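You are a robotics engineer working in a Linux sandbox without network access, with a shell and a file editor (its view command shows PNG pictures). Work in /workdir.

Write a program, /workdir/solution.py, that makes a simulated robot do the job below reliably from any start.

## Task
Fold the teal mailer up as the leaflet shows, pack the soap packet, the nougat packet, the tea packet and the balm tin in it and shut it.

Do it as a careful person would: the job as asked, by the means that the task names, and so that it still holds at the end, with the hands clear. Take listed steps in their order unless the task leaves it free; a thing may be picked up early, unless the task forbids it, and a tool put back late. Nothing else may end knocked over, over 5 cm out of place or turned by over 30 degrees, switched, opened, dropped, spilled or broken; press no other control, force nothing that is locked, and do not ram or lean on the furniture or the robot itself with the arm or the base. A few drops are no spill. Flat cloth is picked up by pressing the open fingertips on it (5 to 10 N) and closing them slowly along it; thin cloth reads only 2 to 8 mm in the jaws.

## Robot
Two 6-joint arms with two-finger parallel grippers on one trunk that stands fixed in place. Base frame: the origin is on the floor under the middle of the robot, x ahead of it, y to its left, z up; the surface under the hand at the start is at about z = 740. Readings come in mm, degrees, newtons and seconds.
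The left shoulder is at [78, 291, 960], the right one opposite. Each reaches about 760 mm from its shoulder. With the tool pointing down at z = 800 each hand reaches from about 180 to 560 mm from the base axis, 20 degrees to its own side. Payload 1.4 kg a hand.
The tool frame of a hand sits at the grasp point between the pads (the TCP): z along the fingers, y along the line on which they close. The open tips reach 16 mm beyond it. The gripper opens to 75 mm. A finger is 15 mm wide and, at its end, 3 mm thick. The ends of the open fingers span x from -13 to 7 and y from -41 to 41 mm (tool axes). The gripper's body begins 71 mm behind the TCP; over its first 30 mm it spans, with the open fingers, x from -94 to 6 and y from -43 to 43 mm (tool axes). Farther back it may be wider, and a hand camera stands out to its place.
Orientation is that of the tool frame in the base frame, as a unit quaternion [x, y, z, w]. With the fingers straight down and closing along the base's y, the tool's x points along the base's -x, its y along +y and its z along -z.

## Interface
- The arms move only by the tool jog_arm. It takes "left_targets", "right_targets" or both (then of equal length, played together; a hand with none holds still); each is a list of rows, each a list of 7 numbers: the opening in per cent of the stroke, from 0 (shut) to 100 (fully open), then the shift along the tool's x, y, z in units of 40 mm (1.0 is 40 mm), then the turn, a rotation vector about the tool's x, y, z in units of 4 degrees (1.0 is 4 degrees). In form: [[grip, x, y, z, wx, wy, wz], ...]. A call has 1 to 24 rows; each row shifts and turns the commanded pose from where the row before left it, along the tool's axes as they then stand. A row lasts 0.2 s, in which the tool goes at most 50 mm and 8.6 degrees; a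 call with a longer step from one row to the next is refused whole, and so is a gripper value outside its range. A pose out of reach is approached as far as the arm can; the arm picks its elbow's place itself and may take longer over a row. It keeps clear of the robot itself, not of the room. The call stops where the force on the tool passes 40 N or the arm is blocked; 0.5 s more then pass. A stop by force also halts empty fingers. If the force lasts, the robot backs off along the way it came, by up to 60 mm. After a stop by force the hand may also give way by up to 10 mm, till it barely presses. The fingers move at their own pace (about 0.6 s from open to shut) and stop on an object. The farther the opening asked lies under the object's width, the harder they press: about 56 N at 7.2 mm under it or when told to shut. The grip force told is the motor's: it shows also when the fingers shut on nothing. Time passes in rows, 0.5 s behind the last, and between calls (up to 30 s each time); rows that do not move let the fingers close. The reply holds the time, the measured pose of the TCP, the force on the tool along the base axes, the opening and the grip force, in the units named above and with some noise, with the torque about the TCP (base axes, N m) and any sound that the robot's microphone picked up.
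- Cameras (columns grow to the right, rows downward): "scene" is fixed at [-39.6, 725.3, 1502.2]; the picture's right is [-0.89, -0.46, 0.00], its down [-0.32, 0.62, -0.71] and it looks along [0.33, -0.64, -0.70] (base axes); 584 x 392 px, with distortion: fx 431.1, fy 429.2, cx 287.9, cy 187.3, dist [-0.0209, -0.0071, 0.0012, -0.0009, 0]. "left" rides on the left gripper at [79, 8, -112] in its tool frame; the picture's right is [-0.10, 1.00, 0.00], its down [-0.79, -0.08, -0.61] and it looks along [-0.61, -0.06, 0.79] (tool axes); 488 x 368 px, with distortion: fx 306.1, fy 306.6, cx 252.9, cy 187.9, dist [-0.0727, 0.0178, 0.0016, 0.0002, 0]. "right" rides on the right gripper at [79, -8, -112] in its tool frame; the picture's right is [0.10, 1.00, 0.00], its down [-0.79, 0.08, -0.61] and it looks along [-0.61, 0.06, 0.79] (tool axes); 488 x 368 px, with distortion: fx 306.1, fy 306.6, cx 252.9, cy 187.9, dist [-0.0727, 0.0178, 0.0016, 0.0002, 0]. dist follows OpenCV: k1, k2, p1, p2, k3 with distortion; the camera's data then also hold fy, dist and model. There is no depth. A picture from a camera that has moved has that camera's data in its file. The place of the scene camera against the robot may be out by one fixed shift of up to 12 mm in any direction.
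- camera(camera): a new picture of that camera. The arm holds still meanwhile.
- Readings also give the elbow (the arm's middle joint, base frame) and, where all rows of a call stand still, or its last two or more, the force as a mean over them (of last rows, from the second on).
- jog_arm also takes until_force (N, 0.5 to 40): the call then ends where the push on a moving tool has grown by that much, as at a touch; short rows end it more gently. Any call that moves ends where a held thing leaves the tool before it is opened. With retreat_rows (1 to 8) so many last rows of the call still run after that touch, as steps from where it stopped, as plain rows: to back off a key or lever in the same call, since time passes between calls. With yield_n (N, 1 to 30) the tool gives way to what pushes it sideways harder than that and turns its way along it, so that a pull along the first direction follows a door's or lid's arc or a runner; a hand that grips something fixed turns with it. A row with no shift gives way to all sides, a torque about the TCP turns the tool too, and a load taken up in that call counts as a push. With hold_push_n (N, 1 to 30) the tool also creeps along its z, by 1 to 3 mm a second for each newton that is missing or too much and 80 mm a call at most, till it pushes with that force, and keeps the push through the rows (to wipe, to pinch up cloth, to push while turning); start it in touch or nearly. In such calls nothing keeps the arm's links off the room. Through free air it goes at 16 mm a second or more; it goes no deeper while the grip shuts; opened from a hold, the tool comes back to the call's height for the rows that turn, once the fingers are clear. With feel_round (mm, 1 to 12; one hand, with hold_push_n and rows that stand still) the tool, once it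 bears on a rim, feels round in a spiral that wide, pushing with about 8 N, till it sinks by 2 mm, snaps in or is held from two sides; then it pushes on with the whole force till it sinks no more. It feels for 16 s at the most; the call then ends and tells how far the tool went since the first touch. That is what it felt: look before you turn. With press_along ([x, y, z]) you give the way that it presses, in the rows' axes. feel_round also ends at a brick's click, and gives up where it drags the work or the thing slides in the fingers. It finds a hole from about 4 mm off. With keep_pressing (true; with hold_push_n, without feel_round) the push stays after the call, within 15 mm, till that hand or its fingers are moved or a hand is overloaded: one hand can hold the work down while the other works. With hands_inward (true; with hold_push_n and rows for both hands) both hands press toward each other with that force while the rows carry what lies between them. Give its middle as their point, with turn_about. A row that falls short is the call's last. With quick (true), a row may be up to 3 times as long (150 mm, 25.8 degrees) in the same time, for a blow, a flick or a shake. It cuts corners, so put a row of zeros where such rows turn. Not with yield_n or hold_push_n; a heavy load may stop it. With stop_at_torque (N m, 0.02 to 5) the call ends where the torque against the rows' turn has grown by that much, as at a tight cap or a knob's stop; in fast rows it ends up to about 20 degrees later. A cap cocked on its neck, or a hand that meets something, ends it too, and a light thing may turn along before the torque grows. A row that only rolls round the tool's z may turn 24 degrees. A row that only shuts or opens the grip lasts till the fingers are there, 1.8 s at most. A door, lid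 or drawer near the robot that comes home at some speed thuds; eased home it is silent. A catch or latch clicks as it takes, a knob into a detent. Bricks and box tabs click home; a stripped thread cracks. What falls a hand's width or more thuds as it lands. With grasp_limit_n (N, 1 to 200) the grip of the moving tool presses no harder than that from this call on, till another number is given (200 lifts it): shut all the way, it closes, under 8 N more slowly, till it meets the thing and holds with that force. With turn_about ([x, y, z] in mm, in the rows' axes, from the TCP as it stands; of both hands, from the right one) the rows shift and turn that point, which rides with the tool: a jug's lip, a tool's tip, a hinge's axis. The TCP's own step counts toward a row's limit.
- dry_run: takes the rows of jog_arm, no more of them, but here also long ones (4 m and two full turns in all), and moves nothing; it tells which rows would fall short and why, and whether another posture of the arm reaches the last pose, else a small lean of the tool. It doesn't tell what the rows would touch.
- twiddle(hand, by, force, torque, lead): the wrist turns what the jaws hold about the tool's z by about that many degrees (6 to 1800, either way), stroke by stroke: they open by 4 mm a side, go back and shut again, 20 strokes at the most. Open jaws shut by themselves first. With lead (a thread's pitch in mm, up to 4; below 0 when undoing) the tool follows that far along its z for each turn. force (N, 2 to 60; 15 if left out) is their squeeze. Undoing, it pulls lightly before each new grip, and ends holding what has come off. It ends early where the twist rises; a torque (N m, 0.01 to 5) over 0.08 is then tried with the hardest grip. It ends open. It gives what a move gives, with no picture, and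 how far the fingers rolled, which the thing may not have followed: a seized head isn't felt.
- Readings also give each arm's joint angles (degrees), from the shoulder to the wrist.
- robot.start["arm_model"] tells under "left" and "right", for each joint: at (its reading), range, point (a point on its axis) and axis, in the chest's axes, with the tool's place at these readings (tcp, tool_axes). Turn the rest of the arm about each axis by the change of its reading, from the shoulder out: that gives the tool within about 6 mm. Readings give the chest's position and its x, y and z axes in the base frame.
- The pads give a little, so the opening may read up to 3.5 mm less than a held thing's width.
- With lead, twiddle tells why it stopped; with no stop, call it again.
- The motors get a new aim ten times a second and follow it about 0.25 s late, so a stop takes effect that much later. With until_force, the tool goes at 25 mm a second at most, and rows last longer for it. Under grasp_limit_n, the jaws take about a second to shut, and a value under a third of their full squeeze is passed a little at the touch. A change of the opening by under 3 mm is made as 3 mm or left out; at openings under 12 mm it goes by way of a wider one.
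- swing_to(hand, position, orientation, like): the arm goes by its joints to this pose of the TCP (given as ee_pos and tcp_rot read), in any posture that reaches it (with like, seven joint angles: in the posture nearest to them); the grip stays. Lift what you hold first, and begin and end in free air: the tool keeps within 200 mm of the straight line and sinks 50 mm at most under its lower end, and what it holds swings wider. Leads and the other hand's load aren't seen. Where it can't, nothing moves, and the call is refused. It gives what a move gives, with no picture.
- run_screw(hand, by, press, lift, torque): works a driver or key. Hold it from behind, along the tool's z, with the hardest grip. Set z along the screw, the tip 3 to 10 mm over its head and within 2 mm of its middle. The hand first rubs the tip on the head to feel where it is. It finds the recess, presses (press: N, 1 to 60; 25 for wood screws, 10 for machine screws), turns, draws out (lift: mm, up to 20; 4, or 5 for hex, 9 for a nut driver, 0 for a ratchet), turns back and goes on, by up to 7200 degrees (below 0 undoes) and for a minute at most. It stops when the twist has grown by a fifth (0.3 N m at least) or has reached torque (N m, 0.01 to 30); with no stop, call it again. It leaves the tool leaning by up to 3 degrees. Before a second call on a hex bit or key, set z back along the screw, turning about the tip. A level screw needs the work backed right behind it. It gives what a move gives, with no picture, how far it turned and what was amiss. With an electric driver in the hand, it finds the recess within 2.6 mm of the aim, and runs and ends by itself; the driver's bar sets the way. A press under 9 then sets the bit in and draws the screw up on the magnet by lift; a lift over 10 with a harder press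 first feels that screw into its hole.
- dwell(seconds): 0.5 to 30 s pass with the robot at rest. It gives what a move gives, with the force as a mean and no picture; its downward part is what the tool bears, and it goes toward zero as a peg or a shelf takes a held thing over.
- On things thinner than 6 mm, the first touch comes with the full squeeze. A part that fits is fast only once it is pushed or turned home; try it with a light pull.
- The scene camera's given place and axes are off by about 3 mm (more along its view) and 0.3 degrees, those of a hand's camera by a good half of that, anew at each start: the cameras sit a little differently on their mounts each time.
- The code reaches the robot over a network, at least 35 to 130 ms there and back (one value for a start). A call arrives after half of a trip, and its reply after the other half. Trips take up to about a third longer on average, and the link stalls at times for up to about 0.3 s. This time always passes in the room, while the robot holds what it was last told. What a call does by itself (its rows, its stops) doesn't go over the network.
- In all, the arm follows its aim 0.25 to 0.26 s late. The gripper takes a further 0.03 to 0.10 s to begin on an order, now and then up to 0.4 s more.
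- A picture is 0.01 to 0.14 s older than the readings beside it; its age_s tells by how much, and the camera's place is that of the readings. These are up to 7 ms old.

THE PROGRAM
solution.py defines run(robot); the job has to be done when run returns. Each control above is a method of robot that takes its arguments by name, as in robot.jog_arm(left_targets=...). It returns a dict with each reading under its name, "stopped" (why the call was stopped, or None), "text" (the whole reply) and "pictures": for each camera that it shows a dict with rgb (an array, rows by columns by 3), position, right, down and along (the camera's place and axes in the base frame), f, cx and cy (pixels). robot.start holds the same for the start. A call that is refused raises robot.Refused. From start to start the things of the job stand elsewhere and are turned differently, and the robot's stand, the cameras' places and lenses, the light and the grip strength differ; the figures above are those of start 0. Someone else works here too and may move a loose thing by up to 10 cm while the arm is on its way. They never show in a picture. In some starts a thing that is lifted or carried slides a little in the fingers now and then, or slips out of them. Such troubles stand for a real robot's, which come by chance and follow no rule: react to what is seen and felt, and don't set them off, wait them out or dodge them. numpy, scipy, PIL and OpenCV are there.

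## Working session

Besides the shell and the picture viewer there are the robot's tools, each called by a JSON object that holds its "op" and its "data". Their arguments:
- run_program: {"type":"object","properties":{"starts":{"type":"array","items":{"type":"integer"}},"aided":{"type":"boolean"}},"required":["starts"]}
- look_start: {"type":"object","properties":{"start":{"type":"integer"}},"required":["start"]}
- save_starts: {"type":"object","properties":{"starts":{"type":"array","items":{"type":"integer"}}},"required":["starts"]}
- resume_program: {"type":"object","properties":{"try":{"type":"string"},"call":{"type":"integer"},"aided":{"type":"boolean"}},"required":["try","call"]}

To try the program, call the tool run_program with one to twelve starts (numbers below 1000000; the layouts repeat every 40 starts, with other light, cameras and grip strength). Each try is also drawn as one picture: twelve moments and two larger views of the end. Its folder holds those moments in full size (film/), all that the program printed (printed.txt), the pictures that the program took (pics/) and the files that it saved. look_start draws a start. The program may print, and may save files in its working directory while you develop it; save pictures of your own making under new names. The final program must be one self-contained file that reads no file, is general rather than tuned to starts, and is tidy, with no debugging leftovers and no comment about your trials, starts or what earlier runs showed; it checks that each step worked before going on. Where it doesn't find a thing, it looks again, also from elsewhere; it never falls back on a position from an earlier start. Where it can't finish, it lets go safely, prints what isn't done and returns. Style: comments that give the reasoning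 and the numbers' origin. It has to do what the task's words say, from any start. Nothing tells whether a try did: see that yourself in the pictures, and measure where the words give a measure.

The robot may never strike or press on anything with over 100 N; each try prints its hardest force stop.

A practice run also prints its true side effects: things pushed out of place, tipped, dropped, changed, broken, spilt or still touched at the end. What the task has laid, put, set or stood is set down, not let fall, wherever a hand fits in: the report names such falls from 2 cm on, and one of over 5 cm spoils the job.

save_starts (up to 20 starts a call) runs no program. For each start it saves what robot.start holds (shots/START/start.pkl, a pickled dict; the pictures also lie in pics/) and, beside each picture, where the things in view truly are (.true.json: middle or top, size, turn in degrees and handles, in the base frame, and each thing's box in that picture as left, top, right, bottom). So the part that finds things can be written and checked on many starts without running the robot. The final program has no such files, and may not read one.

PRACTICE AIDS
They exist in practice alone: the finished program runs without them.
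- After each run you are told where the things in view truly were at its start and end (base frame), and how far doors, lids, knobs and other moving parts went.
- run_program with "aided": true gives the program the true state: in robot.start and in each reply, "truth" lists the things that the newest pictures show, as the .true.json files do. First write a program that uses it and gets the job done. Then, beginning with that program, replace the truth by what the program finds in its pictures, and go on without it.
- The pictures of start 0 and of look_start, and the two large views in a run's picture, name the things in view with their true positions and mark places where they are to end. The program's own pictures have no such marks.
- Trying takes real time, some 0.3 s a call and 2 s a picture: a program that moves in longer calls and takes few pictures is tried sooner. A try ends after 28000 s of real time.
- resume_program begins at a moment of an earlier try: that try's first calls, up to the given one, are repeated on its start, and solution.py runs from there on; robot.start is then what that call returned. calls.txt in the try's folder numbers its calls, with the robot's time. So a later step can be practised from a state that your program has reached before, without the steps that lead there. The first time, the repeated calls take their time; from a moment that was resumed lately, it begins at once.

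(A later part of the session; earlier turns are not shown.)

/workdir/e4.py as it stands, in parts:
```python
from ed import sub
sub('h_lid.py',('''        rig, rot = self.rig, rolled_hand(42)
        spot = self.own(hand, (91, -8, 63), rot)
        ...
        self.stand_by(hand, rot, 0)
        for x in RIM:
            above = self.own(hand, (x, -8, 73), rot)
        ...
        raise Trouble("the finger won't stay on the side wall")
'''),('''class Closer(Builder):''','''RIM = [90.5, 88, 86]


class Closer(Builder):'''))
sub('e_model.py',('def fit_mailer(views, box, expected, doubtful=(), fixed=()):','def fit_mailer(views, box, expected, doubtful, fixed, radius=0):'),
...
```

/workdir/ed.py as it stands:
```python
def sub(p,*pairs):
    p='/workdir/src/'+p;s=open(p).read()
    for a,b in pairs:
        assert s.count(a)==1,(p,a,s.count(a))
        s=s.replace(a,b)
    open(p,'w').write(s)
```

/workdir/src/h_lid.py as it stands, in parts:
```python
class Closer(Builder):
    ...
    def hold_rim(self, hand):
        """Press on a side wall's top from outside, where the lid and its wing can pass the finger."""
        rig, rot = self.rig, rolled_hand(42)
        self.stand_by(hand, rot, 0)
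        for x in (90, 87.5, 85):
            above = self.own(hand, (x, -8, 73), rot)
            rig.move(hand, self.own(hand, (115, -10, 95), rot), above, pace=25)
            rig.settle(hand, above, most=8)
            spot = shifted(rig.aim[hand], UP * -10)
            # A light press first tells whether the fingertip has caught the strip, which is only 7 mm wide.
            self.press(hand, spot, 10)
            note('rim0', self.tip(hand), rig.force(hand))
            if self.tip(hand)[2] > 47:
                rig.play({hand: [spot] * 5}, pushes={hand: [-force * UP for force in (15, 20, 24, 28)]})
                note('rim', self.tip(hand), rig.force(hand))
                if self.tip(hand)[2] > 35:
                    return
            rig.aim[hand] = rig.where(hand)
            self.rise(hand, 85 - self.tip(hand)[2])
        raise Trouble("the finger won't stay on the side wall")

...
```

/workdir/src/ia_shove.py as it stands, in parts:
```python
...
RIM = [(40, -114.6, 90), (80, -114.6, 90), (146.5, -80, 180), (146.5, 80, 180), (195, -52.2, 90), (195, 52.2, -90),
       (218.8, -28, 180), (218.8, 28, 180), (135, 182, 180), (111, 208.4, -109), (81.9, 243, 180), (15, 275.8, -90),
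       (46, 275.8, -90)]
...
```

{"op": "resume_program", "data": {"try": "119_start133", "call": 934, "aided": true}}

```text
start 133: the program ran to its end; ended at 1667 s after 84 calls; force stops 0; side effects: none; picture: runs/120_start133/film.png
truly, at the start (base frame, mm): teal mailer middle [409.0, -154.0, 741.0], turned 32.0 degrees; soap packet middle [369.0, 302.0, 751.0], turned 11.0 degrees; teal mailer inside top [407.0, -150.0, 743.0], turned 32.0 degrees; nougat packet middle [492.0, 212.0, 750.0], turned 119.0 degrees; tea packet middle [473.0, -366.0, 751.0], turned -78.0 degrees; balm tin middle [642.0, -396.0, 751.0], turned -76.0 degrees; teal mailer tuck flap middle [276.0, 58.0, 741.0], turned to -0.0 degrees (shut 90.0, open 0.0); teal mailer lid middle [319.0, -10.0, 741.0], turned to -0.0 degrees (shut 90.0, open 0.0); teal mailer left lid wing middle [227.0, -67.0, 741.0], turned to 0.0 degrees (shut 90.0, open 0.0); teal mailer right lid wing middle [410.0, 48.0, 741.0], turned to 0.0 degrees (shut 90.0, open 0.0); teal mailer back wall middle [363.0, -81.0, 741.0], turned to -0.0 degrees (shut 90.0, open 0.0); teal mailer left back ear middle [263.0, -146.0, 741.0], turned to 0.0 degrees (shut 90.0, open 0.0); teal mailer right back ear middle [465.0, -19.0, 741.0], turned to 0.0 degrees (shut 90.0, open 0.0); teal mailer left front ear middle [352.0, -289.0, 741.0], turned to -0.0 degrees (shut 90.0, open 0.0); teal mailer left outer wall middle [301.0, -222.0, 741.0], turned to -0.0 degrees (shut 90.0, open 0.0); teal mailer right outer wall middle [517.0, -86.0, 741.0], turned to -0.0 degrees (shut 90.0, open 0.0)
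truly, at the end (base frame, mm): teal mailer right wall top middle [455.0, -97.0, 799.0], turned to 93.5 degrees (shut 90.0, open 0.0); teal mailer left wall top middle [462.0, 93.0, 800.0], turned to 86.4 degrees (shut 90.0, open 0.0); teal mailer right lid wing middle [455.0, -84.0, 779.0], turned to 104.4 degrees (shut 90.0, open 0.0); teal mailer right outer wall middle [455.0, -100.0, 771.0], turned to 89.5 degrees (shut 90.0, open 0.0); teal mailer right inner wall middle [455.0, -93.0, 771.0], turned to 85.8 degrees (shut 90.0, open 0.0); teal mailer left lid wing middle [461.0, 80.0, 779.0], turned to 102.2 degrees (shut 90.0, open 0.0); teal mailer left outer wall middle [462.0, 97.0, 771.0], turned to 89.5 degrees (shut 90.0, open 0.0); teal mailer left inner wall middle [461.0, 89.0, 771.0], turned to 92.9 degrees (shut 90.0, open 0.0); teal mailer tuck flap middle [404.0, 0.0, 773.0], turned to 90.7 degrees (shut 90.0, open 0.0); teal mailer front wall middle [401.0, 0.0, 770.0], turned to 89.1 degrees (shut 90.0, open 0.0); teal mailer lid middle [458.0, -2.0, 799.0], turned to 88.9 degrees (shut 90.0, open 0.0); teal mailer back wall middle [514.0, -4.0, 771.0], turned to 91.3 degrees (shut 90.0, open 0.0)
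truly, parts that move: teal mailer tuck flap turns from 90 (shut) to 0 (open) degrees: -0 at the start, -0 to 115.9 on the way, 90.7 at the end; teal mailer lid turns from 90 (shut) to 0 (open) degrees: -0 at the start, -7.1 to 89.4 on the way, 88.9 at the end; teal mailer left lid wing turns from 90 (shut) to 0 (open) degrees: 0 at the start, -1.1 to 172 on the way, 102.2 at the end; teal mailer right lid wing turns from 90 (shut) to 0 (open) degrees: 0 at the start, -0.2 to 172 on the way, 104.4 at the end; teal mailer back wall turns from 90 (shut) to 0 (open) degrees: -0 at the start, -0.1 to 137.7 on the way, 91.3 at the end; teal mailer left back ear turns from 90 (shut) to 0 (open) degrees: 0 at the start, -0.9 to 163.9 on the way, 89.5 at the end; teal mailer right back ear turns from 90 (shut) to 0 (open) degrees: 0 at the start, -6.1 to 126.6 on the way, 89.5 at the end; teal mailer left front ear turns from 90 (shut) to 0 (open) degrees: -0 at the start, -27.9 to 137 on the way, 89.5 at the end
```

```bash
cd /workdir && cat runs/120*/log.txt | cut -c1-200
```

```text
resumed 119_start133 12
dragged [ 41.6 -57.4  40.3] | #940 F=90 B=90 lfe=90 rfe=90 rbe=90 ro=90 rt=94 ri=86 rw=102 x=451 y=-3 yaw=-92
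front 2.6 [ 43.2 -59.5  37.9] | #941 
gripped 2.0 | #944 lid=-2 T=14 lw=102
bent [-46.8  52.2 170.7] [-48.   54.6 170. ] | #946 lid=-7 T=95 lt=86
off | #949 B=89 T=56
SEE [446.  -6.] -92.7 err -5 -3 -0.4 T~57 0.51 | #962 lo=90
rim0 [116.2 -20.3  25.4] [0.1 0.4 0.8] | #966 lid=-1
rim0 [93.8 -9.5 54.3] [1.8 0.6 9. ] | #970 
rim [ 95.5 -13.1  49.2] [ 1.7  0.6 26. ] | #971 
   #997 stopped: stopped in row 2 (left hand): the held thing left the tool; the commanded pose is now the measured one
   #1001 stopped: stopped in row 3 (left hand): the held thing left the tool; the commanded pose is now the measured one
pressed [-1.8  1.3 11.7] [  8.  -37.9  60. ] | #1007 F=89 lid=89 T=90 x=456 y=0
done | #1008 rw=104 x=458 y=-2
SEE [452.  -4.] -92.3 err -7 -2 -0.3  0.82 | #1018 li=93
== ck 13 at call 1018 t=1667
wall 231
```

```bash
cd /workdir && python - <<'EOF'
from ed import sub
sub('h_lid.py',('''RIM = [90.5, 88, 86]


''',''),('for x in RIM:','for x in (90, 87.5, 85):'))
EOF
cp -r src bak/src_120; cat src/a_geom.py src/ea_table.py src/ia_shove.py
```

```text
import re
from contextlib import suppress
from itertools import product

import numpy as np
import cv2
from scipy.optimize import least_squares
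from scipy.spatial.transform import Rotation

LEFT, RIGHT = "left", "right"
HANDS = (LEFT, RIGHT)
TABLE = 740.0
UP = np.array([0.0, 0.0, 1.0])
CAMERA = np.array([79.0, 0.0, -112.0])      # a hand camera's place in the tool frame


class Trouble(Exception):
    """A step could not be done, or did not hold."""


# ---------------------------------------------------------------- geometry

def unit(v):
    v = np.asarray(v, float)
    return v / np.linalg.norm(v)


def turn(axis, degrees):
    """Rotation matrix about a unit axis."""
    x, y, z = axis
    k = np.array([[0, -z, y], [z, 0, -x], [-y, x, 0.0]])
    a = np.radians(degrees)
    return np.eye(3) + np.sin(a) * k + (1 - np.cos(a)) * k @ k


def rx(degrees):
    return turn((1, 0, 0), degrees)


def ry(degrees):
    return turn((0, 1, 0), degrees)


def rz(degrees):
    return turn((0, 0, 1), degrees)


def from_rotvec(degrees):
    angle = np.linalg.norm(degrees)
    return turn(np.asarray(degrees) / angle, angle) if angle > 1e-9 else np.eye(3)


def rotvec(rot):
    return np.degrees(cv2.Rodrigues(np.ascontiguousarray(rot))[0].ravel())


def pose(position=(0, 0, 0), rot=np.eye(3)):
    t = np.eye(4)
    t[:3, :3], t[:3, 3] = rot, position
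    return t


def inv(t):
    return pose(-t[:3, :3].T @ t[:3, 3], t[:3, :3].T)


def apply(t, points):
    return np.asarray(points, float) @ t[:3, :3].T + t[:3, 3]


def shifted(t, by):
    return pose(t[:3, 3] + by, t[:3, :3])


def wrap(degrees):
    return (degrees + 180) % 360 - 180


def yaw_of(t):
    return np.degrees(np.arctan2(t[1, 0], t[0, 0]))


def cosd(a):
    return np.cos(np.radians(a))


def sind(a):
    return np.sin(np.radians(a))


def blend(a, b, share):
    """The pose that share of the way from a to b."""
    spin = rotvec(a[:3, :3].T @ b[:3, :3])
    return pose(a[:3, 3] + share * (b[:3, 3] - a[:3, 3]), a[:3, :3] @ from_rotvec(spin * share))


def apart(a, b):
    """Distance (mm) and angle (degrees) between two poses."""
    return np.linalg.norm(a[:3, 3] - b[:3, 3]), np.linalg.norm(rotvec(a[:3, :3].T @ b[:3, :3]))


def hand_down(heading, lean=0.0, toward=0.0):
    """Tool axes with the fingers down and the gripper's back (its -x) facing `heading`;
    then the fingertips are swung by `lean` degrees to the direction `toward`."""
    return turn((sind(toward), -cosd(toward), 0), lean) @ rz(heading) @ np.diag([-1.0, 1, -1])


def bearing(v):
    return np.degrees(np.arctan2(v[1], v[0]))


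def gaze(position, target):
    """The tool pose at `position` from which the hand's camera sees `target` above the fingers,
    that is 24 degrees from the tool's z toward the gripper's back."""
    rot = hand_down(0)
    for _ in range(4):
        sight = np.subtract(target, position) - rot @ CAMERA
        slant = np.degrees(np.arctan2(np.hypot(*sight[:2]), -sight[2]))
        rot = hand_down(bearing(sight), slant - 24, bearing(sight))
    return pose(position, rot)
# ------------------------------------------------- the table and the things

def cell_of(points):
    index = np.round((np.asarray(points, float)[..., :2] - GROUND[0, 0, :2]) / CELL).astype(int)
    return tuple(np.moveaxis(np.clip(index, 0, np.array(GROUND.shape[:2]) - 1), -1, 0))


def largest_part(mask):
    count, labels, stats, _ = cv2.connectedComponentsWithStats(mask.astype(np.uint8))
    return labels == 1 + np.argmax(stats[1:, cv2.CC_STAT_AREA]) if count > 1 else np.zeros(mask.shape, bool)


def convex(mask):
    filled = np.zeros(mask.shape, np.uint8)
    if mask.any():
        cv2.fillConvexPoly(filled, cv2.convexHull(cv2.findNonZero(mask.astype(np.uint8))), 1)
    return filled > 0


def best_rectangle(votes, middle):
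    """The rectangle of the map round `middle` that gathers the most votes."""
    def mask(x):
        corners = np.array([(-x[0], -x[2]), (x[1], -x[2]), (x[1], x[3]), (-x[0], x[3])]) @ rz(x[4])[:2, :2].T + middle[:2]
        cells = np.round((corners - GROUND[0, 0, :2]) / CELL).astype(np.int32)
        return cv2.fillConvexPoly(np.zeros(votes.shape, np.uint8), cells[:, ::-1].copy(), 1) > 0

    x = np.array([80.0, 80, 400, 400, 0])
    for _ in range(4):
        for i, values in enumerate([np.arange(40, 500, 4)] * 2 + [np.arange(300, 900, 6)] * 2 + [np.arange(-12, 12, 0.5)]):
            x[i] = max(values, key=lambda v: votes[mask(np.r_[x[:i], v, x[i + 1:]])].sum())
    return mask(x)


# Tints, measured in the hands' pictures: of the leaflet's paper and of the four things.
WHITE, OLIVE, YELLOW, RED, PURPLE = np.array([(-0.22, 0.32), (-0.31, -0.2), (-0.04, -0.55), (0.58, 0.12), (0.12, 0.68)])


class Table:
    """Where the table's top is free to work on, and the colour of its wood in each hand's camera."""

    def __init__(self, views, middle):
        beside = (np.linalg.norm(GROUND - middle, axis=-1) < 380) & (GROUND[..., 0] > middle[0] - 80)
        self.chroma = {hand: np.median(np.concatenate(
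            [v.sample(v.chroma, v.project(GROUND))[beside & (v.from_above(v.warm) > 0.99)]
             for v in views if v.name == hand]), 0) for hand in HANDS}
        seen = sum(v.from_above(np.ones(v.clear.shape)) for v in views)

        def mostly(test, share):
            return sum(v.from_above(test(v)) for v in views) > np.maximum(0.5, share * seen)

        wood = mostly(lambda v: (np.linalg.norm(self.tint(v), axis=-1) < 0.12) & (v.bright > 40), 0.4)
        paper = mostly(lambda v: (np.linalg.norm(self.tint(v) - WHITE, axis=-1) < 0.15) & (v.bright > 130), 0.3)
        unknown = mostly(lambda v: v.teal, 0) | (seen < 0.5)
        self.top = best_rectangle(np.where(wood, 1.0, np.where(unknown, -0.05, -0.6)), middle)
        paper &= self.top & ~wood & (GROUND[..., 0] > middle[0]) & (np.abs(GROUND[..., 1] - middle[1]) < 450)
        paper = cv2.morphologyEx(paper.astype(np.uint8), cv2.MORPH_OPEN, np.ones((2, 2)))
        self.leaflet = convex(largest_part(cv2.dilate(paper, np.ones((9, 9)))) & (paper > 0))
        self.to_edge = CELL * cv2.distanceTransform(np.pad(self.top, 1).astype(np.uint8), cv2.DIST_L2, 5)[1:-1, 1:-1]
        self.to_leaflet = CELL * cv2.distanceTransform((~self.leaflet).astype(np.uint8), cv2.DIST_L2, 5)
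        # The robot's shadow may hide the near edge, so things are sought a little beyond the top.
        self.about = (cv2.dilate(self.top.astype(np.uint8), np.ones((21, 5))) > 0) & ~self.leaflet
        self.near = GROUND[..., 0][self.top].min()
        self.far = GROUND[..., 0][self.leaflet].min(initial=GROUND[..., 0][self.top].max())

    def tint(self, view):
        """Colours as they differ from the wood's, which takes out a camera's cast."""
        tint = view.chroma - self.chroma[view.name]
        # Overexposed yellow has its red clipped and would pass for olive, which is never so bright.
        tint[(view.bright > 235) & (tint @ unit(OLIVE + YELLOW) > 0.15)] = YELLOW
        return tint


class Thing:
    """One of the things to pack: an upright prism of one colour with print on it."""

    failed_grips = 0

    def __init__(self, name, size, tint, round_=False):
        self.name, self.size, self.tint, self.round = name, size, tint, round_
        half = np.array(size[:2]) / 2
        angles = np.arange(0, 360, 22.5)
        outline = half * (np.c_[cosd(angles), sind(angles)] if round_ else [(1, 1), (-1, 1), (-1, -1), (1, -1)])
        corners = np.array([(x, y, z * size[2]) for x, y in outline for z in (-0.5, 0.5)])
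        # Its corners when it lies flat and, after a slip, stands on a side or an end, with the faces along y.
        postures = [corners @ rot.T for rot in (np.eye(3), rx(90), rx(90) @ rz(90))]
        self.postures = [p - UP * p[:, 2].min() for p in postures]
        self.place, self.on_edge = None, 0

    def turned_like(self, other):
        """Of the poses that look alike, the one nearest to another."""
        off = wrap(yaw_of(other) - yaw_of(self.place))
        return self.place @ pose(rot=rz(off if self.round else 180 * round(off / 180)))

    def distance(self, points):
        """How far points lie outside it, seen from above."""
        local = np.abs(apply(inv(self.place), points)[..., :2]) - np.array(self.size[:2]) / 2
        return np.linalg.norm(np.maximum(local, 0), axis=-1)

    def colour(self, table, view, glare=0.0):
        """Pixels that are at least half way from the wood's colour to its own,
        also where glare has turned both white by this share."""
        tint, way = table.tint(view), unit(self.tint)
        tints = np.array([tint, (tint - glare * WHITE) / (1 - glare)])
        along, across = tints @ way, np.abs(tints @ (way[1], -way[0]))
        return ((along > 0.5 * np.linalg.norm(self.tint)) & (across < 0.03 + 0.35 * along)).any(0) & (view.bright > 25)

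    def silhouette(self, table, view, near, glare):
        """The hull of its colour about a place; print inside it doesn't matter."""
        ring = [near + 62 * np.array([cosd(a), sind(a), 0]) + UP * z for a in range(0, 360, 30) for z in (0, 25)]
        own = self.colour(table, view, glare) & (view.cover([np.array(ring)]) & view.clear > 0)
        own = cv2.morphologyEx(own.astype(np.uint8), cv2.MORPH_OPEN, np.ones((2, 2)), anchor=(0, 0))
        own = np.roll(own, (1, 1), (0, 1))
        return convex(largest_part(cv2.dilate(own, np.ones((15, 15)))) & (own > 0))

    def spot(self, table, views, within, glare=0.0):
        """The cell of the table's map, among those `within`, where most of its colour is seen."""
        votes = sum(v.from_above(self.colour(table, v, glare), self.size[2] / 2) for v in views).astype(np.float32)
        # Only a patch of about its size counts, not a wide area such as the floor beyond the edge.
        patches = cv2.GaussianBlur(votes, (0, 0), 4) - 2.5 * cv2.GaussianBlur(votes, (0, 0), 16)
        _, most, _, (column, row) = cv2.minMaxLoc(patches * within)
        return GROUND[row, column] if most > 0.05 else None

    def fit(self, table, view, within, glare, on_edge):
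        """By what share its outline and its colour in a picture overlap at best, and its pose for that."""
        guess = self.spot(table, [view], within, glare)
        if guess is None:
            return 0.0, None
        hull = self.silhouette(table, view, guess, glare) & (view.clear > 0)
        fit = Silhouette([view], [hull * 2.0 - 1], lambda x: [apply(flat_pose(*x), self.postures[on_edge])])
        steps, yaws = ((1, 1, 0), (0,)) if self.round and not on_edge else ((1, 1, 1.5), (0, 45, 90, 135))
        starts = [fit.climb((*guess[:2], yaw), steps, (8, 4)) for yaw in yaws]
        x, _ = fit.climb(max(starts, key=lambda s: s[1])[0], steps, (2, 1, 0.4))
        cover = fit.covers(x)[0] & view.clear > 0
        return (cover & hull).sum() / max((cover | hull).sum(), 400), flat_pose(*x)


def things_to_pack():
    return [Thing("soap packet", (58, 40, 22), OLIVE), Thing("nougat packet", (72, 30, 20), YELLOW),
            Thing("tea packet", (60, 44, 22), RED), Thing("balm tin", (45, 45, 22), PURPLE, round_=True)]
# ------------------------------------------------------- lining the blank up

# The flat blank can't be gripped, so a fingertip pushes it by its rim. It then slides and turns
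# about its centroid as if the table's friction acted on a ring of this radius.
CENTROID, FRICTION_RADIUS = np.array([0.0, 55.0]), 130.0
# Places on the rim with room for the fingertip, and the direction square to the rim there.
RIM = [(40, -114.6, 90), (80, -114.6, 90), (146.5, -80, 180), (146.5, 80, 180), (195, -52.2, 90), (195, 52.2, -90),
       (218.8, -28, 180), (218.8, 28, 180), (135, 182, 180), (111, 208.4, -109), (81.9, 243, 180), (15, 275.8, -90),
       (46, 275.8, -90)]
RIM += [(-x, y, 180 - a) for x, y, a in RIM]
SHOVES = np.array([(*place, length) for place in RIM for length in (20, 40, 65, 95, 130, 170)], float)
RUN_UP = 18.0


def as_complex(points):
    return points[..., 0] + 1j * points[..., 1]


def as_points(numbers):
    return np.stack([numbers.real, numbers.imag], -1)


def slide(centre, heading, shoves, shares):
    """The blank's centroid and heading, and the fingertip's place, that share of the way through
    each shove. All are complex numbers in the base frame."""
    arm, way = as_complex(shoves[..., :2] - CENTROID), np.exp(1j * np.radians(shoves[..., 2]))
    curve = (arm.conj() * way).imag / FRICTION_RADIUS ** 2 + 1e-9
    path = shares * shoves[..., 3] / np.abs(way + 1j * curve * arm)
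    turned = np.exp(1j * curve * path)
    centre, heading = centre + heading * way * (turned - 1) / (1j * curve), heading * turned
    return centre, heading, centre + heading * arm


class Shover(Packer):
    """Brings the flat blank to lie across the table, where both hands can reach its long walls."""

    jammed = ()     # the places on the rim at which the fingertip got stuck

    def misplaced(self, centre, heading, slack=1.0):
        """How far (mm, a degree counting 2.5) the blank is from that pose; the lid may lie to either side."""
        near = max(335, self.table.near + 80)
        across = np.abs(centre.imag + 15 * np.sign(heading.real)) - 25 * slack
        ahead = np.abs(centre.real - (near + 425) / 2) - max(425 - near, 20) / 2 - 12 * (slack - 1)
        askew = np.degrees(np.arcsin(np.abs(heading.imag).clip(0, 1))) - 5 * slack
        return np.linalg.norm(np.maximum([across, ahead, 2.5 * askew], 0), axis=0)

    def crowding(self, points, margin):
        """How far points come within a margin of the leaflet or a thing."""
        room = self.table.to_leaflet[cell_of(as_points(points))]
        for thing in self.things:
            room = np.minimum(room, np.abs(points - as_complex(thing.place[:2, 3])) - 36)
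        return np.maximum(margin - room, 0)

    def shove_costs(self, centre, heading):
        """For each of some poses and every shove: the pose that follows, and what speaks against it."""
        centre, heading = centre[:, None, None], heading[:, None, None]
        centres, headings, tips = slide(centre, heading, SHOVES[:, None], np.linspace(0, 1, 4))
        tips[..., 0] -= RUN_UP * (heading * np.exp(1j * np.radians(SHOVES[:, None, 2])))[..., 0]
        rim = centres[..., None] + headings[..., None] * as_complex(OUTLINE[::2] - CENTROID)
        reach = np.minimum(np.abs(tips - (60 + 300j)), np.abs(tips - (60 - 300j)))
        on_table = self.table.to_edge
        unsafe = ((reach > 620) | (tips.real < 235) | (on_table[cell_of(as_points(tips))] < 16)
                  | (self.crowding(tips, 35) > 0)).any(-1)
        # The blank must not come nearer to the leaflet or the table's edge than it is, or than is safe.
        crowded = self.crowding(rim, 10).max(-1) + np.maximum(75 - on_table[cell_of(as_points(centres))], 0)
        worse = (crowded - crowded[..., :1]).max(-1)
        cost = 14 + 0.06 * SHOVES[:, 3] + 0.15 * np.maximum(reach - 520, 0).max(-1) + 15 * worse + 1e4 * unsafe
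        return centres[..., -1], headings[..., -1], cost, 3 * crowded[..., -1]

    def blank_state(self):
        return as_complex(apply(self.box, (*CENTROID, 0))), np.exp(1j * np.radians(yaw_of(self.box)))

    def plan_shoves(self):
        """The shoves, ranked by the best that a beam search of four moves makes of each."""
        centre, heading = (np.array([v]) for v in self.blank_state())
        spent, best, first = np.zeros(1), np.full(len(SHOVES), np.inf), None
        for _ in range(4):
            centre, heading, cost, crowded = self.shove_costs(centre, heading)
            first = np.arange(len(SHOVES)) if first is None else np.repeat(first, len(SHOVES))
            centre, heading, spent = centre.ravel(), heading.ravel(), (spent[:, None] + cost).ravel()
            left = self.misplaced(centre, heading) + crowded.ravel()
            total = spent + left + 15 * (left > 0)
            np.minimum.at(best, first, total)
            # Of plans that end alike only the cheapest goes on, which keeps the beam varied.
            order = np.argsort(total)
            keys = np.c_[as_points(centre / 25), np.angle(heading) / 0.15].round()[order]
            kept = order[np.sort(np.unique(keys, axis=0, return_index=True)[1])[:70]]
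            centre, heading, spent, first = centre[kept], heading[kept], spent[kept], first[kept]
        return [SHOVES[i] for i in np.argsort(best) if best[i] < 5e3]

    def digging(self, hand, place, way):
        """By how many newtons the soft arm presses harder on the table for each newton of drag.
        Near 1, the fingertip jams."""
        arm = self.rig.arms[hand]
        q = arm.posture(place)
        return arm.yielding(q, way)[2] / arm.yielding(q, UP)[2]

    def shove_path(self, shove):
        """A hand that can do this shove, its poses, and the forces that keep the tip sliding on the table."""
        centre, heading = self.blank_state()
        tips = slide(centre, heading, shove, np.linspace(0, 1, int(shove[3] / 8) + 1))[2]
        tips = np.r_[tips[0] - np.array([RUN_UP, 12, 6]) * heading * np.exp(1j * np.radians(shove[2])), tips]
        points = np.c_[as_points(tips), np.full(len(tips), TABLE - 1)]
        ways = [unit(way) for way in np.gradient(points, axis=0)]
        pushes = [3.5 * way - 6.0 * UP for way in ways]
        for hand in sorted(HANDS, key=lambda h: np.linalg.norm(points.mean(0) - self.rig.arms[h].points[0])):
            out = bearing(points.mean(0) - self.rig.arms[hand].points[0])
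            for lean, aside in product((0, 15, 30, 42, -15), (0, 70, -70, 105, -105)):
                rot = hand_down(out + aside, lean, out)
                poses = [pose(p - rot @ (0, 0, TIP), rot) for p in points]
                checked = [poses[0], poses[len(poses) // 2], poses[-1]]
                if (self.is_free(hand, [shifted(poses[0], UP * 60), *checked, shifted(poses[-1], UP * 60)])
                        and self.rig.ease(hand, poses[::3], pushes[::3]) > 2
                        and max(self.digging(hand, poses[i], ways[i]) for i in (0, -1)) < 0.5):
                    return hand, poses, pushes
        return None

    def shove(self):
        rig = self.rig
        for shove in self.plan_shoves()[:40]:
            if tuple(shove[:2]) not in self.jammed[-3:] and (path := self.shove_path(shove)):
                break
        else:
            raise Trouble("no fingertip can get at the blank's rim")
        hand, poses, pushes = path
        centre, heading, _ = slide(*self.blank_state(), shove, 1.0)
        note('shove', hand, shove, 'expect', as_points(centre - heading * as_complex(CENTROID)).round(), round(np.degrees(np.angle(heading))))
        self.stow(other(hand))
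        rig.travel({hand: shifted(poses[0], UP * 60)}, {hand: 0})
        rig.move(hand, shifted(poses[0], UP * 14), pace=25)
        rig.settle(hand, shifted(poses[0], UP * 14), most=12)
        self.press(hand, shifted(rig.aim[hand], UP * -14), 6)
        rig.play({hand: poses + poses[-1:] * 2}, pushes={hand: pushes})
        push, way = pushes[-1], unit(poses[-1][:3, 3] - poses[-2][:3, 3])
        # Friction varies, so what is left of the way is made up with more push.
        for _ in range(3):
            lag = (poses[-1] - rig.where(hand))[:3, 3] @ way
            note('   lag', round(lag))
            if not 8 < lag < 70:
                break
            push = push + way * min(3, lag / (rig.arms[hand].yielding(rig.joints(hand), way) @ way))
            rig.play({hand: poses[-1:] * 3}, pushes={hand: [push]})
        if lag > 25:
            self.jammed += (tuple(shove[:2]),)
        rig.back_off(hand, [shifted(rig.where(hand), UP * 60)], push, pace=10)
        self.box = flat_pose(*as_points(centre - heading * as_complex(CENTROID)), np.degrees(np.angle(heading)))

    def see_blank(self):
        """Find the flat blank anew from both sides."""
        self.park(*HANDS, out=220)
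        views = [self.rig.look(h) for h in HANDS]
        self.box, _, (agreement, _) = fit_mailer(views, search_blank(views)[0], {})
        note('blank', self.box[:2, 3].round(), round(yaw_of(self.box)), round(agreement, 2))
        if agreement < 0.7:
            self.find_blank()

    def line_up(self):
        # Where the leaflet leaves little room, less and less is asked for.
        slacks = iter(np.linspace(1.7, 3.3, 17))

        def in_place():
            self.see_blank()
            return self.misplaced(*self.blank_state(), slack=next(slacks)) == 0

        self.persist("the blank won't be pushed into place", self.shove, in_place, tries=16)
```

```bash
cd /workdir && cat src/i_things.py
```

```text
# ------------------------------------------------------- handling the things

# Poses from which each hand sees the middle of the table and its own side.
SURVEY = [(340, 300, 1040, -120, 12), (400, 300, 1000, -40, 25), (340, 420, 1040, 80, 12), (340, 300, 1000, 120, 12)]
# Where each thing goes (box frame, long side along x): x, y when lowered, y when let go, the thing's
# tilt, and the hand's heading and pitch. Either tilt or pitch keeps the wrist's motor, which sticks
# out by 90 mm, off the standing lid. The front row leaves 17 mm for the tuck.
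SLOTS = {"nougat packet": (36, 27, 35, 28, 0, 18), "soap packet": (-36, 22, 30, 0, 90, 46),
         "balm tin": (-40, -17, -15, 0, 90, 28), "tea packet": (36, -12, -10, 0, 90, 28)}
ASIDE = 440.0       # the hands sweep the table to 370 mm on either side of the mailer
SQUEEZE = 7.0       # newtons: ten times what the light packets need, and too little to dent them


def grasp_pose(heading, pitch, roll=0.0, opening=0.0):
    """The tool's pose in a thing's frame, with the pads' ends at its middle and no tip on the table."""
    rot = rz(heading) @ rx(roll) @ hand_down(0, pitch, 0)
    return pose(UP * (13 + opening / 2 * abs(sind(roll))) - rot @ (0, 0, TIP - 7), rot)


def approach(target):
    """The poses on the way to a grasp. From the first, back along the fingers, the camera sees the whole thing."""
    return [shifted(target @ pose((0, 0, -50)), UP * 35), shifted(target, UP * 40), target]


class Packer(Closer):
    """Finds the things, clears them off the work place and packs them."""

    def __init__(self, rig):
        super().__init__(rig)
        self.things = things_to_pack()
        self.table = None
        self.source = None      # the hand that last picked a thing up, and its pose then

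    def look_round(self):
        """Pictures of the whole table from above, the middle and both sides."""
        rig, views = self.rig, []
        sides = {h: rig.arms[h].side for h in HANDS}
        for x, y, z, heading, lean in SURVEY:
            rig.travel({h: pose((x, y * s, z), hand_down(heading * s, lean)) for h, s in sides.items()},
                       {h: STROKE for h in HANDS})
            views += [rig.look(h) for h in HANDS]
        self.park(*HANDS)
        return views

    def spot_things(self, views, things, glare=0.0):
        for thing in things:
            spot = thing.spot(self.table, views, self.table.about, glare)
            thing.place = None if spot is None else pose(spot)
            note('spot', thing.name, None if spot is None else spot[:2])

    def is_free(self, hand, poses):
        """Whether the hand can take these poses, clear of the leaflet and with its camera ahead of the plate."""
        return (all(self.table.to_leaflet[cell_of(apply(p, HULL))].min() > 12 for p in poses)
                and all(apply(p, CAMERA)[0] > PLATE[0] + 30 for p in poses)
                and self.rig.ease(hand, poses) > 3)

    @staticmethod
    def hand_for(thing):
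        return LEFT if thing.place[1, 3] > 0 else RIGHT

    def refind(self, thing, hand):
        """Update a thing's pose from the hand's present view of where it was last seen."""
        view = self.rig.look(hand)
        ALL.append((thing.name, view))
        near = np.linalg.norm(GROUND - thing.place[:3, 3], axis=-1) < 150
        fits = []
        for on_edge in range(3):
            # A thing in full view overlaps by 0.9 or more. That it stands on edge is rare, and has to fit clearly better.
            if all(fit[0] < 0.88 for fit in fits):
                for glare in (0, 0.4, 0.6):
                    overlap, place = thing.fit(self.table, view, near & self.table.about, glare, on_edge)
                    fits.append((overlap - 0.08 * bool(on_edge), place, on_edge))
        overlap, place, on_edge = max(fits, key=lambda fit: fit[0])
        note('  see', thing.name, *miss(self, thing, place), round(overlap, 2), on_edge or '')
        if overlap > 0.7:
            thing.place, thing.on_edge = place, on_edge
        return overlap > 0.7

    def sight(self, thing):
        """Take a close look at a thing, after a new search of the table if it isn't where it was."""
        rig = self.rig
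        for attempt in range(3):
            if attempt or thing.place is None:
                self.spot_things(self.look_round(), [thing], 0.4 * (attempt > 1))
            if thing.place is None:
                continue
            hand, target = self.hand_for(thing), thing.place[:3, 3]
            out = bearing(target - rig.arms[hand].points[0])
            # Along this line in the tool's frame a thing shows midway between the fingers and the picture's edge.
            poses = (pose(target, hand_down(out + aside, lean, out)) @ pose((0.31 * back, 0, -140 - back))
                     for back, lean, aside in product((0, 60, 120), (0, 20, 40, -20, -35), (0, 60, -60, 100, -100)))
            above = next((p for p in poses if self.is_free(hand, [p])), None)
            if above is not None:
                rig.travel({hand: above}, {hand: STROKE})
                if self.refind(thing, hand):
                    return
        raise Trouble(f"the {thing.name} isn't to be seen")

    def can_grasp(self, hand, place, grasp):
        """Whether a grasp can be had, even if a closer look shows the thing 8 mm farther off."""
        poses, out = approach(place @ grasp), level(bearing(place[:3, 3] - self.rig.arms[hand].points[0]))
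        return self.is_free(hand, poses) and self.rig.ease(hand, [shifted(p, 8 * out) for p in poses]) > 1

    def pick(self, thing, hand, grasp, width, opening):
        """Look once more from right above, since things may be moved, then grip and lift."""
        rig = self.rig
        thing.failed_grips += 1
        for _ in range(3):
            before = thing.place
            rig.travel({hand: approach(before @ grasp)[0]}, {hand: STROKE})
            if not self.refind(thing, hand) or thing.on_edge:
                raise Trouble(f"the {thing.name} doesn't lie where it did")
            thing.place = thing.turned_like(before)
            distance, angle = apart(before, thing.place)
            if distance < 15 and angle < 15:
                break
        target = thing.place @ grasp
        rig.move(hand, shifted(target, UP * 40), shifted(target, UP * 26), pace=20, opening=opening)
        rig.settle(hand, shifted(target, UP * 26), most=15)
        rig.move(hand, shifted(rig.aim[hand], UP * -26), pace=8)
        rig.settle(hand, target, most=10)
        rig.play({hand: [rig.aim[hand]] * 8}, {hand: 0}, grasp_limit_n=SQUEEZE)
        held = inv(thing.place) @ rig.where(hand)
        note('  grip', width, rig.gap(hand), rig.reading[hand + '_grasp_force'], (held[:3, 3] - grasp[:3, 3]))
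        if not -6 < rig.gap(hand) - width < 14:
            raise Trouble(f"the jaws missed the {thing.name}")
        rig.carrying, self.source = True, (hand, rig.aim[hand])
        self.lift(hand, shifted(rig.aim[hand], UP * 40), width=width)
        thing.failed_grips = 0
        # Across the jaws the thing has been drawn to their middle.
        return held @ pose((0, (inv(held) @ (0, 0, 13, 1))[1], 0))

    def lift(self, hand, *waypoints, width, pace=15.0):
        if not self.rig.move(hand, *waypoints, pace=pace) or self.rig.gap(hand) < width - 6:
            raise Trouble("a thing slipped from the jaws")

    def release(self, hand, opening):
        rig = self.rig
        rig.carrying = False
        back, above, here = approach(rig.aim[hand])
        rig.play({hand: [here] * 4}, {hand: min(opening, STROKE)})
        rig.move(hand, above, pace=10)
        rig.move(hand, back, pace=25, grasp_limit_n=200)

    def packing_grasp(self, thing, hand, place):
        """The grasp that its slot calls for, and the thing's pose for which it is in reach, if any."""
        heading, pitch = SLOTS[thing.name][4:]
        grasp = grasp_pose(heading or 90 - 90 * self.rig.arms[hand].side, pitch)
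        out = bearing(place[:3, 3] - self.rig.arms[hand].points[0])
        places = [place @ pose(rot=rz(a)) for a in range(0, 360, 20 if thing.round else 180)]
        places.sort(key=lambda p: abs(wrap(yaw_of(p @ grasp) + 180 - out)))
        return grasp, next((p for p in places if self.can_grasp(hand, p, grasp)), None)

    def depot(self, thing, hand):
        """A free place beside the work, where the thing lies ready for its packing grasp."""
        side, (heading, pitch) = self.rig.arms[hand].side, SLOTS[thing.name][4:]
        others = [t.place[:3, 3] for t in self.things if t is not thing and t.place is not None]
        spots = np.array([(x, y * side, TABLE) for x in range(240, 600, 15) for y in range(380, 560, 15)])
        spots = spots[self.table.to_edge[cell_of(spots)] > 55]
        spots = [s for s in spots if all(np.linalg.norm(s - o) > 105 for o in others)]
        for spot in sorted(spots, key=lambda s: abs(s[0] - 380) + 4 * abs(abs(s[1]) - 470) + 400 * (abs(s[1]) < ASIDE)):
            out = bearing(spot - self.rig.arms[hand].points[0])
            place = pose(spot, rz(out - heading))
            if all(self.can_grasp(hand, place, grasp_pose(heading + off, pitch)) for off in (-20, 20)):
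                return place
        raise Trouble(f"there is no room for the {thing.name}")

    def clearing_grasps(self, thing, hand, depot):
        """The ways to grip a thing and lay it on its depot, the plainest first."""
        others = [t for t in self.things if t is not thing and t.place is not None]
        # Out at the rim of the reach the hand has to lean, or to come in askew and let the jaws turn the thing.
        headings = range(0, 360, 30) if thing.round else range(0, 360, 90 if thing.size[0] < 62 else 180)
        twists = [(0, roll) for roll in (0, 10, -10)] + [(skew, 0) for skew in (15, -15, 30, -30) if not thing.round]
        options = product(headings, (15, 30, 42, 0, -20, 50), twists)
        for heading, pitch, (skew, roll) in sorted(options, key=lambda o: (
                12 * (o[0] % 180 == 90 and not thing.round) + 0.3 * abs(o[1] - 15) + abs(o[2][0]) + 2 * abs(o[2][1]))):
            width = thing.size[0 if heading % 180 else 1]
            spanned = (width + 15 * abs(sind(skew))) / cosd(skew)
            opening = min(STROKE, spanned + 30)
            grasp = grasp_pose(heading + skew, pitch, roll, opening)
            tips = apply(thing.place @ grasp, [(0, s * (opening / 2 + 5), TIP) for s in (-1, 1)])
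            if (spanned > STROKE - 10 or any(t.distance(tips).min() < 8 for t in others)
                    or not self.can_grasp(hand, thing.place, grasp)):
                continue
            goals = [depot @ pose(rot=rz(a - skew)) for a in range(0, 360, 30 if thing.round else 180)]
            goals.sort(key=lambda g: abs(wrap(yaw_of(g @ grasp) - yaw_of(thing.place @ grasp))))
            goal = next((g for g in goals if self.can_grasp(hand, g, grasp)), None)
            if goal is not None and self.rig.allows(hand, approach(thing.place @ grasp) + [thing.place @ grasp]):
                note('aside', thing.name, heading, skew, pitch, roll, 'to', depot[:2, 3])
                yield grasp, width, opening, goal

    def stroke(self, thing, hand, ways, profile, force):
        """Draw the shut fingertips through points (along, up) from a thing's place, bearing down with a force,
        in the first of these directions that is in reach. Gives that direction."""
        rig = self.rig
        out = bearing(thing.place[:3, 3] - rig.arms[hand].points[0])
        for way, lean, aside in product(ways, (0, 15, 30, 42, -15, -30), (0, 35, -35, 70, -70, 105, -105)):
            rot = hand_down(out + aside, lean, out)
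            points = np.array([thing.place[:3, 3] + way * along + UP * up for along, up in profile])
            poses = [pose(p - rot @ (0, 0, TIP), rot) for p in points]
            checked = [shifted(poses[0], UP * 60), poses[0], poses[-1], shifted(poses[-1], UP * 60)]
            # The fingers' slanted backs would ride over a standing thing.
            if ((not thing.on_edge or rot[:, 0] @ way > -0.3 and rot[:, 2] @ way > -0.1)
                    and all(t is thing or t.place is None or t.distance(points).min() > 30 for t in self.things)
                    and rig.ease(hand, checked) > 6 and self.is_free(hand, checked[2:]) and rig.allows(hand, checked)):
                break
        else:
            raise Trouble(f"the {thing.name} is out of reach")
        note('stroke', thing.name, round(bearing(way)), lean, aside)
        rig.travel({hand: checked[0]}, {hand: 0})
        rig.move(hand, shifted(poses[0], UP * 12), pace=20)
        rig.settle(hand, shifted(poses[0], UP * 12), most=12)
        poses = [shifted(p, rig.aim[hand][:3, 3] - poses[0][:3, 3] - UP * 12) for p in poses]
        rig.play({hand: rig.steps(rig.aim[hand], poses[:1], 3) + poses + poses[-1:]},
                 pushes={hand: [0 * UP] * 4 + [-force * UP, force * (0.4 * way - UP)]})
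        note('  slid', rig.where(hand)[:3, 3] - poses[-1][:3, 3], rig.force(hand))
        self.rise(hand, 60)
        return way

    def slide_clear(self, thing, hand):
        """Draw a thing that the jaws can't get round, by a light touch on its top,
        toward the ring round the shoulder that is easiest to reach."""
        out = thing.place[:3, 3] - self.rig.arms[hand].points[0]
        wish = bearing(out) + 180 if np.linalg.norm(out[:2]) > 430 else 0
        way = self.stroke(thing, hand, [level(wish + veer) for veer in (0, 25, -25, 50, -50)],
                          [(along, thing.size[2] - 2) for along in range(0, 82, 8)], 4)
        thing.place = shifted(thing.place, way * 75)

    def lay_flat(self, thing, hand):
        """Tip a thing that stands on edge onto a face, away from the table's edge if that can be done.
        The finger rises as it pushes, as the face does, or its friction would make the thing slide."""
        ways = sorted((thing.place[:3, 1], -thing.place[:3, 1]),
                      key=lambda way: -self.table.to_edge[cell_of(thing.place[:3, 3] + 60 * way)])
        middle = thing.postures[thing.on_edge][:, 2].mean()
        way = self.stroke(thing, hand, ways, [(d - 16, max(middle + 0.6 * d, 10)) for d in range(-24, 41, 4)], 0)
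        thing.place = shifted(thing.place, way * 30)

    def set_aside(self, thing):
        """Lay a thing on a depot; after two grips that failed, or if none can be had, slide it instead."""
        rig, hand = self.rig, self.hand_for(thing)
        if thing.on_edge:
            return self.lay_flat(thing, hand)
        depot = self.depot(thing, hand)
        if thing.round:
            thing.place = pose(thing.place[:3, 3])
        choice = next(self.clearing_grasps(thing, hand, depot), None) if thing.failed_grips < 2 else None
        if choice is None:
            thing.failed_grips = 0
            return self.slide_clear(thing, hand)
        grasp, width, opening, goal = choice
        held = self.pick(thing, hand, grasp, width, opening)
        rig.travel({hand: shifted(goal @ held, UP * 40)})
        thing.place = depot
        self.lift(hand, shifted(goal @ held, UP * 12), goal @ held, width=width, pace=8)
        rig.settle(hand, goal @ held, most=10)
        self.release(hand, width + 25)

    def is_aside(self, thing):
        return (abs(thing.place[1, 3]) > ASIDE - 15 and not thing.on_edge
                and self.packing_grasp(thing, self.hand_for(thing), thing.place)[1] is not None)

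    def clear_table(self):
        views = self.look_round()
        self.table = Table(views, apply(self.box, (0, 55, 0)))
        keep('survey', dict(V=[slim(v) for v in views], B=self.box))
        self.spot_things(views, self.things)
        for thing in sorted(self.things, key=lambda t: 0 if t.place is None else -abs(t.place[1, 3])):
            def cleared():
                self.sight(thing)
                return self.is_aside(thing)

            self.persist(f"the {thing.name} is still in the way", lambda: self.set_aside(thing), cleared, tries=8)
            self.park(self.hand_for(thing))

    def persist(self, complaint, step, done, look=lambda: None, tries=5):
        """Repeat a step until a check shows that it has worked."""
        for _ in range(tries):
            try:
                if done():
                    return
                step()
            except Trouble as trouble:
                note('TROUBLE', trouble)
                self.withdraw()
            look()
        if not done():
            raise Trouble(complaint)

    def put_back(self, hand, source):
        """Set a thing that is still in the jaws down where it was picked up."""
        rig = self.rig
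        if rig.gap(hand) > 20 and rig.reading[hand + "_grasp_force"] > 2:
            if apart(rig.aim[hand], self.box)[0] < 170:
                rig.move(hand, shifted(rig.aim[hand], UP * (source[2, 3] + 85 - rig.aim[hand][2, 3])), pace=15)
            rig.travel({hand: shifted(source, UP * 40)})
            rig.move(hand, source, pace=8)

    def withdraw(self):
        """Let go and get both hands up and out of the way."""
        rig = self.rig
        if rig.carrying:
            with suppress(Trouble):
                self.put_back(*self.source)
        rig.carrying = False
        for hand in HANDS:
            if rig.reading[hand + "_grasp_force"] > 2:
                rig.loosen(hand)
            for by in (UP * 90, rig.aim[hand][:3, 2] * -90, (40, 0, 80), (-40, 0, 80)):
                with suppress(Trouble):
                    if rig.aim[hand][2, 3] > 900 or rig.move(hand, shifted(rig.aim[hand], by), pace=20):
                        break
        for hand in HANDS * 2:
            with suppress(Trouble):
                self.park(hand)

    def pack(self, thing):
        rig = self.rig
        self.sight(thing)
        hand = self.hand_for(thing)
        grasp, place = self.packing_grasp(thing, hand, thing.place)
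        if place is None or thing.on_edge or thing.failed_grips >= 2:
            return self.set_aside(thing)
        thing.place = place
        x, lowered, last, tilt, heading, _ = SLOTS[thing.name]
        width = thing.size[0 if heading else 1]
        self.stow(other(hand))
        held = self.pick(thing, hand, grasp, width, min(STROKE, width + 30))

        def over(y, z, aside=0):
            return self.box @ pose((x - aside * rig.arms[hand].side, y, CARD + z + width / 2 * sind(tilt)), rx(tilt)) @ held

        # It stays low, where a slip does no harm, until it has to rise over the wall; up there
        # the hand keeps to the front, away from the lid.
        beside, front = 165 + x * rig.arms[hand].side, lowered - 22
        rig.travel({hand: over(front - 15, 40, beside + 15)})
        thing.place = self.box @ pose((x, last, 0))
        self.lift(hand, over(front, 80, beside), over(front, 80), over(lowered, 66), over(lowered, 45), width=width, pace=20)
        rig.settle(hand, over(lowered, 45), most=12)
        self.lift(hand, shifted(rig.aim[hand], UP * -43), width=width, pace=8)
        rig.move(hand, shifted(rig.aim[hand], self.way(hand, (0, last - lowered, 0))), pace=4)
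        rig.settle(hand, over(last, 0), most=8)
        note('  laid', (rig.where(hand)[:3, 3] - over(last, 0)[:3, 3]).round(1), rig.gap(hand))
        rig.carrying = False
        rig.play({hand: [rig.aim[hand]] * 4}, {hand: width + 7})
        rig.move(hand, shifted(rig.aim[hand], UP * 30), pace=8)
        rig.move(hand, over(lowered, 66), over(front - 10, 95), over(front - 30, 120, beside), pace=25, grasp_limit_n=200)

    def look_inside(self):
        """Which things lie in the tray."""
        rig = self.rig
        self.stow(RIGHT)
        rig.travel({LEFT: gaze(apply(self.box, (-50, -50, 200)), apply(self.box, (0, 0, 25)))}, {LEFT: STROKE})
        view = rig.look(LEFT)
        ALL.append(('inside', view))
        floor = np.array([(x, y, 25) for x in (-88, 88) for y in (-52, 52)])
        inside = view.cover([apply(self.box, floor)]) & view.clear > 0
        counts = [int((t.colour(self.table, view, 0.4) & inside).sum()) for t in self.things]
        note('inside', counts)
        # From here a square millimetre of a top fills 0.7 pixels; print covers up to 60 % of it.
        return {t.name for t, count in zip(self.things, counts) if count > 0.16 * t.size[0] * t.size[1]}
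```

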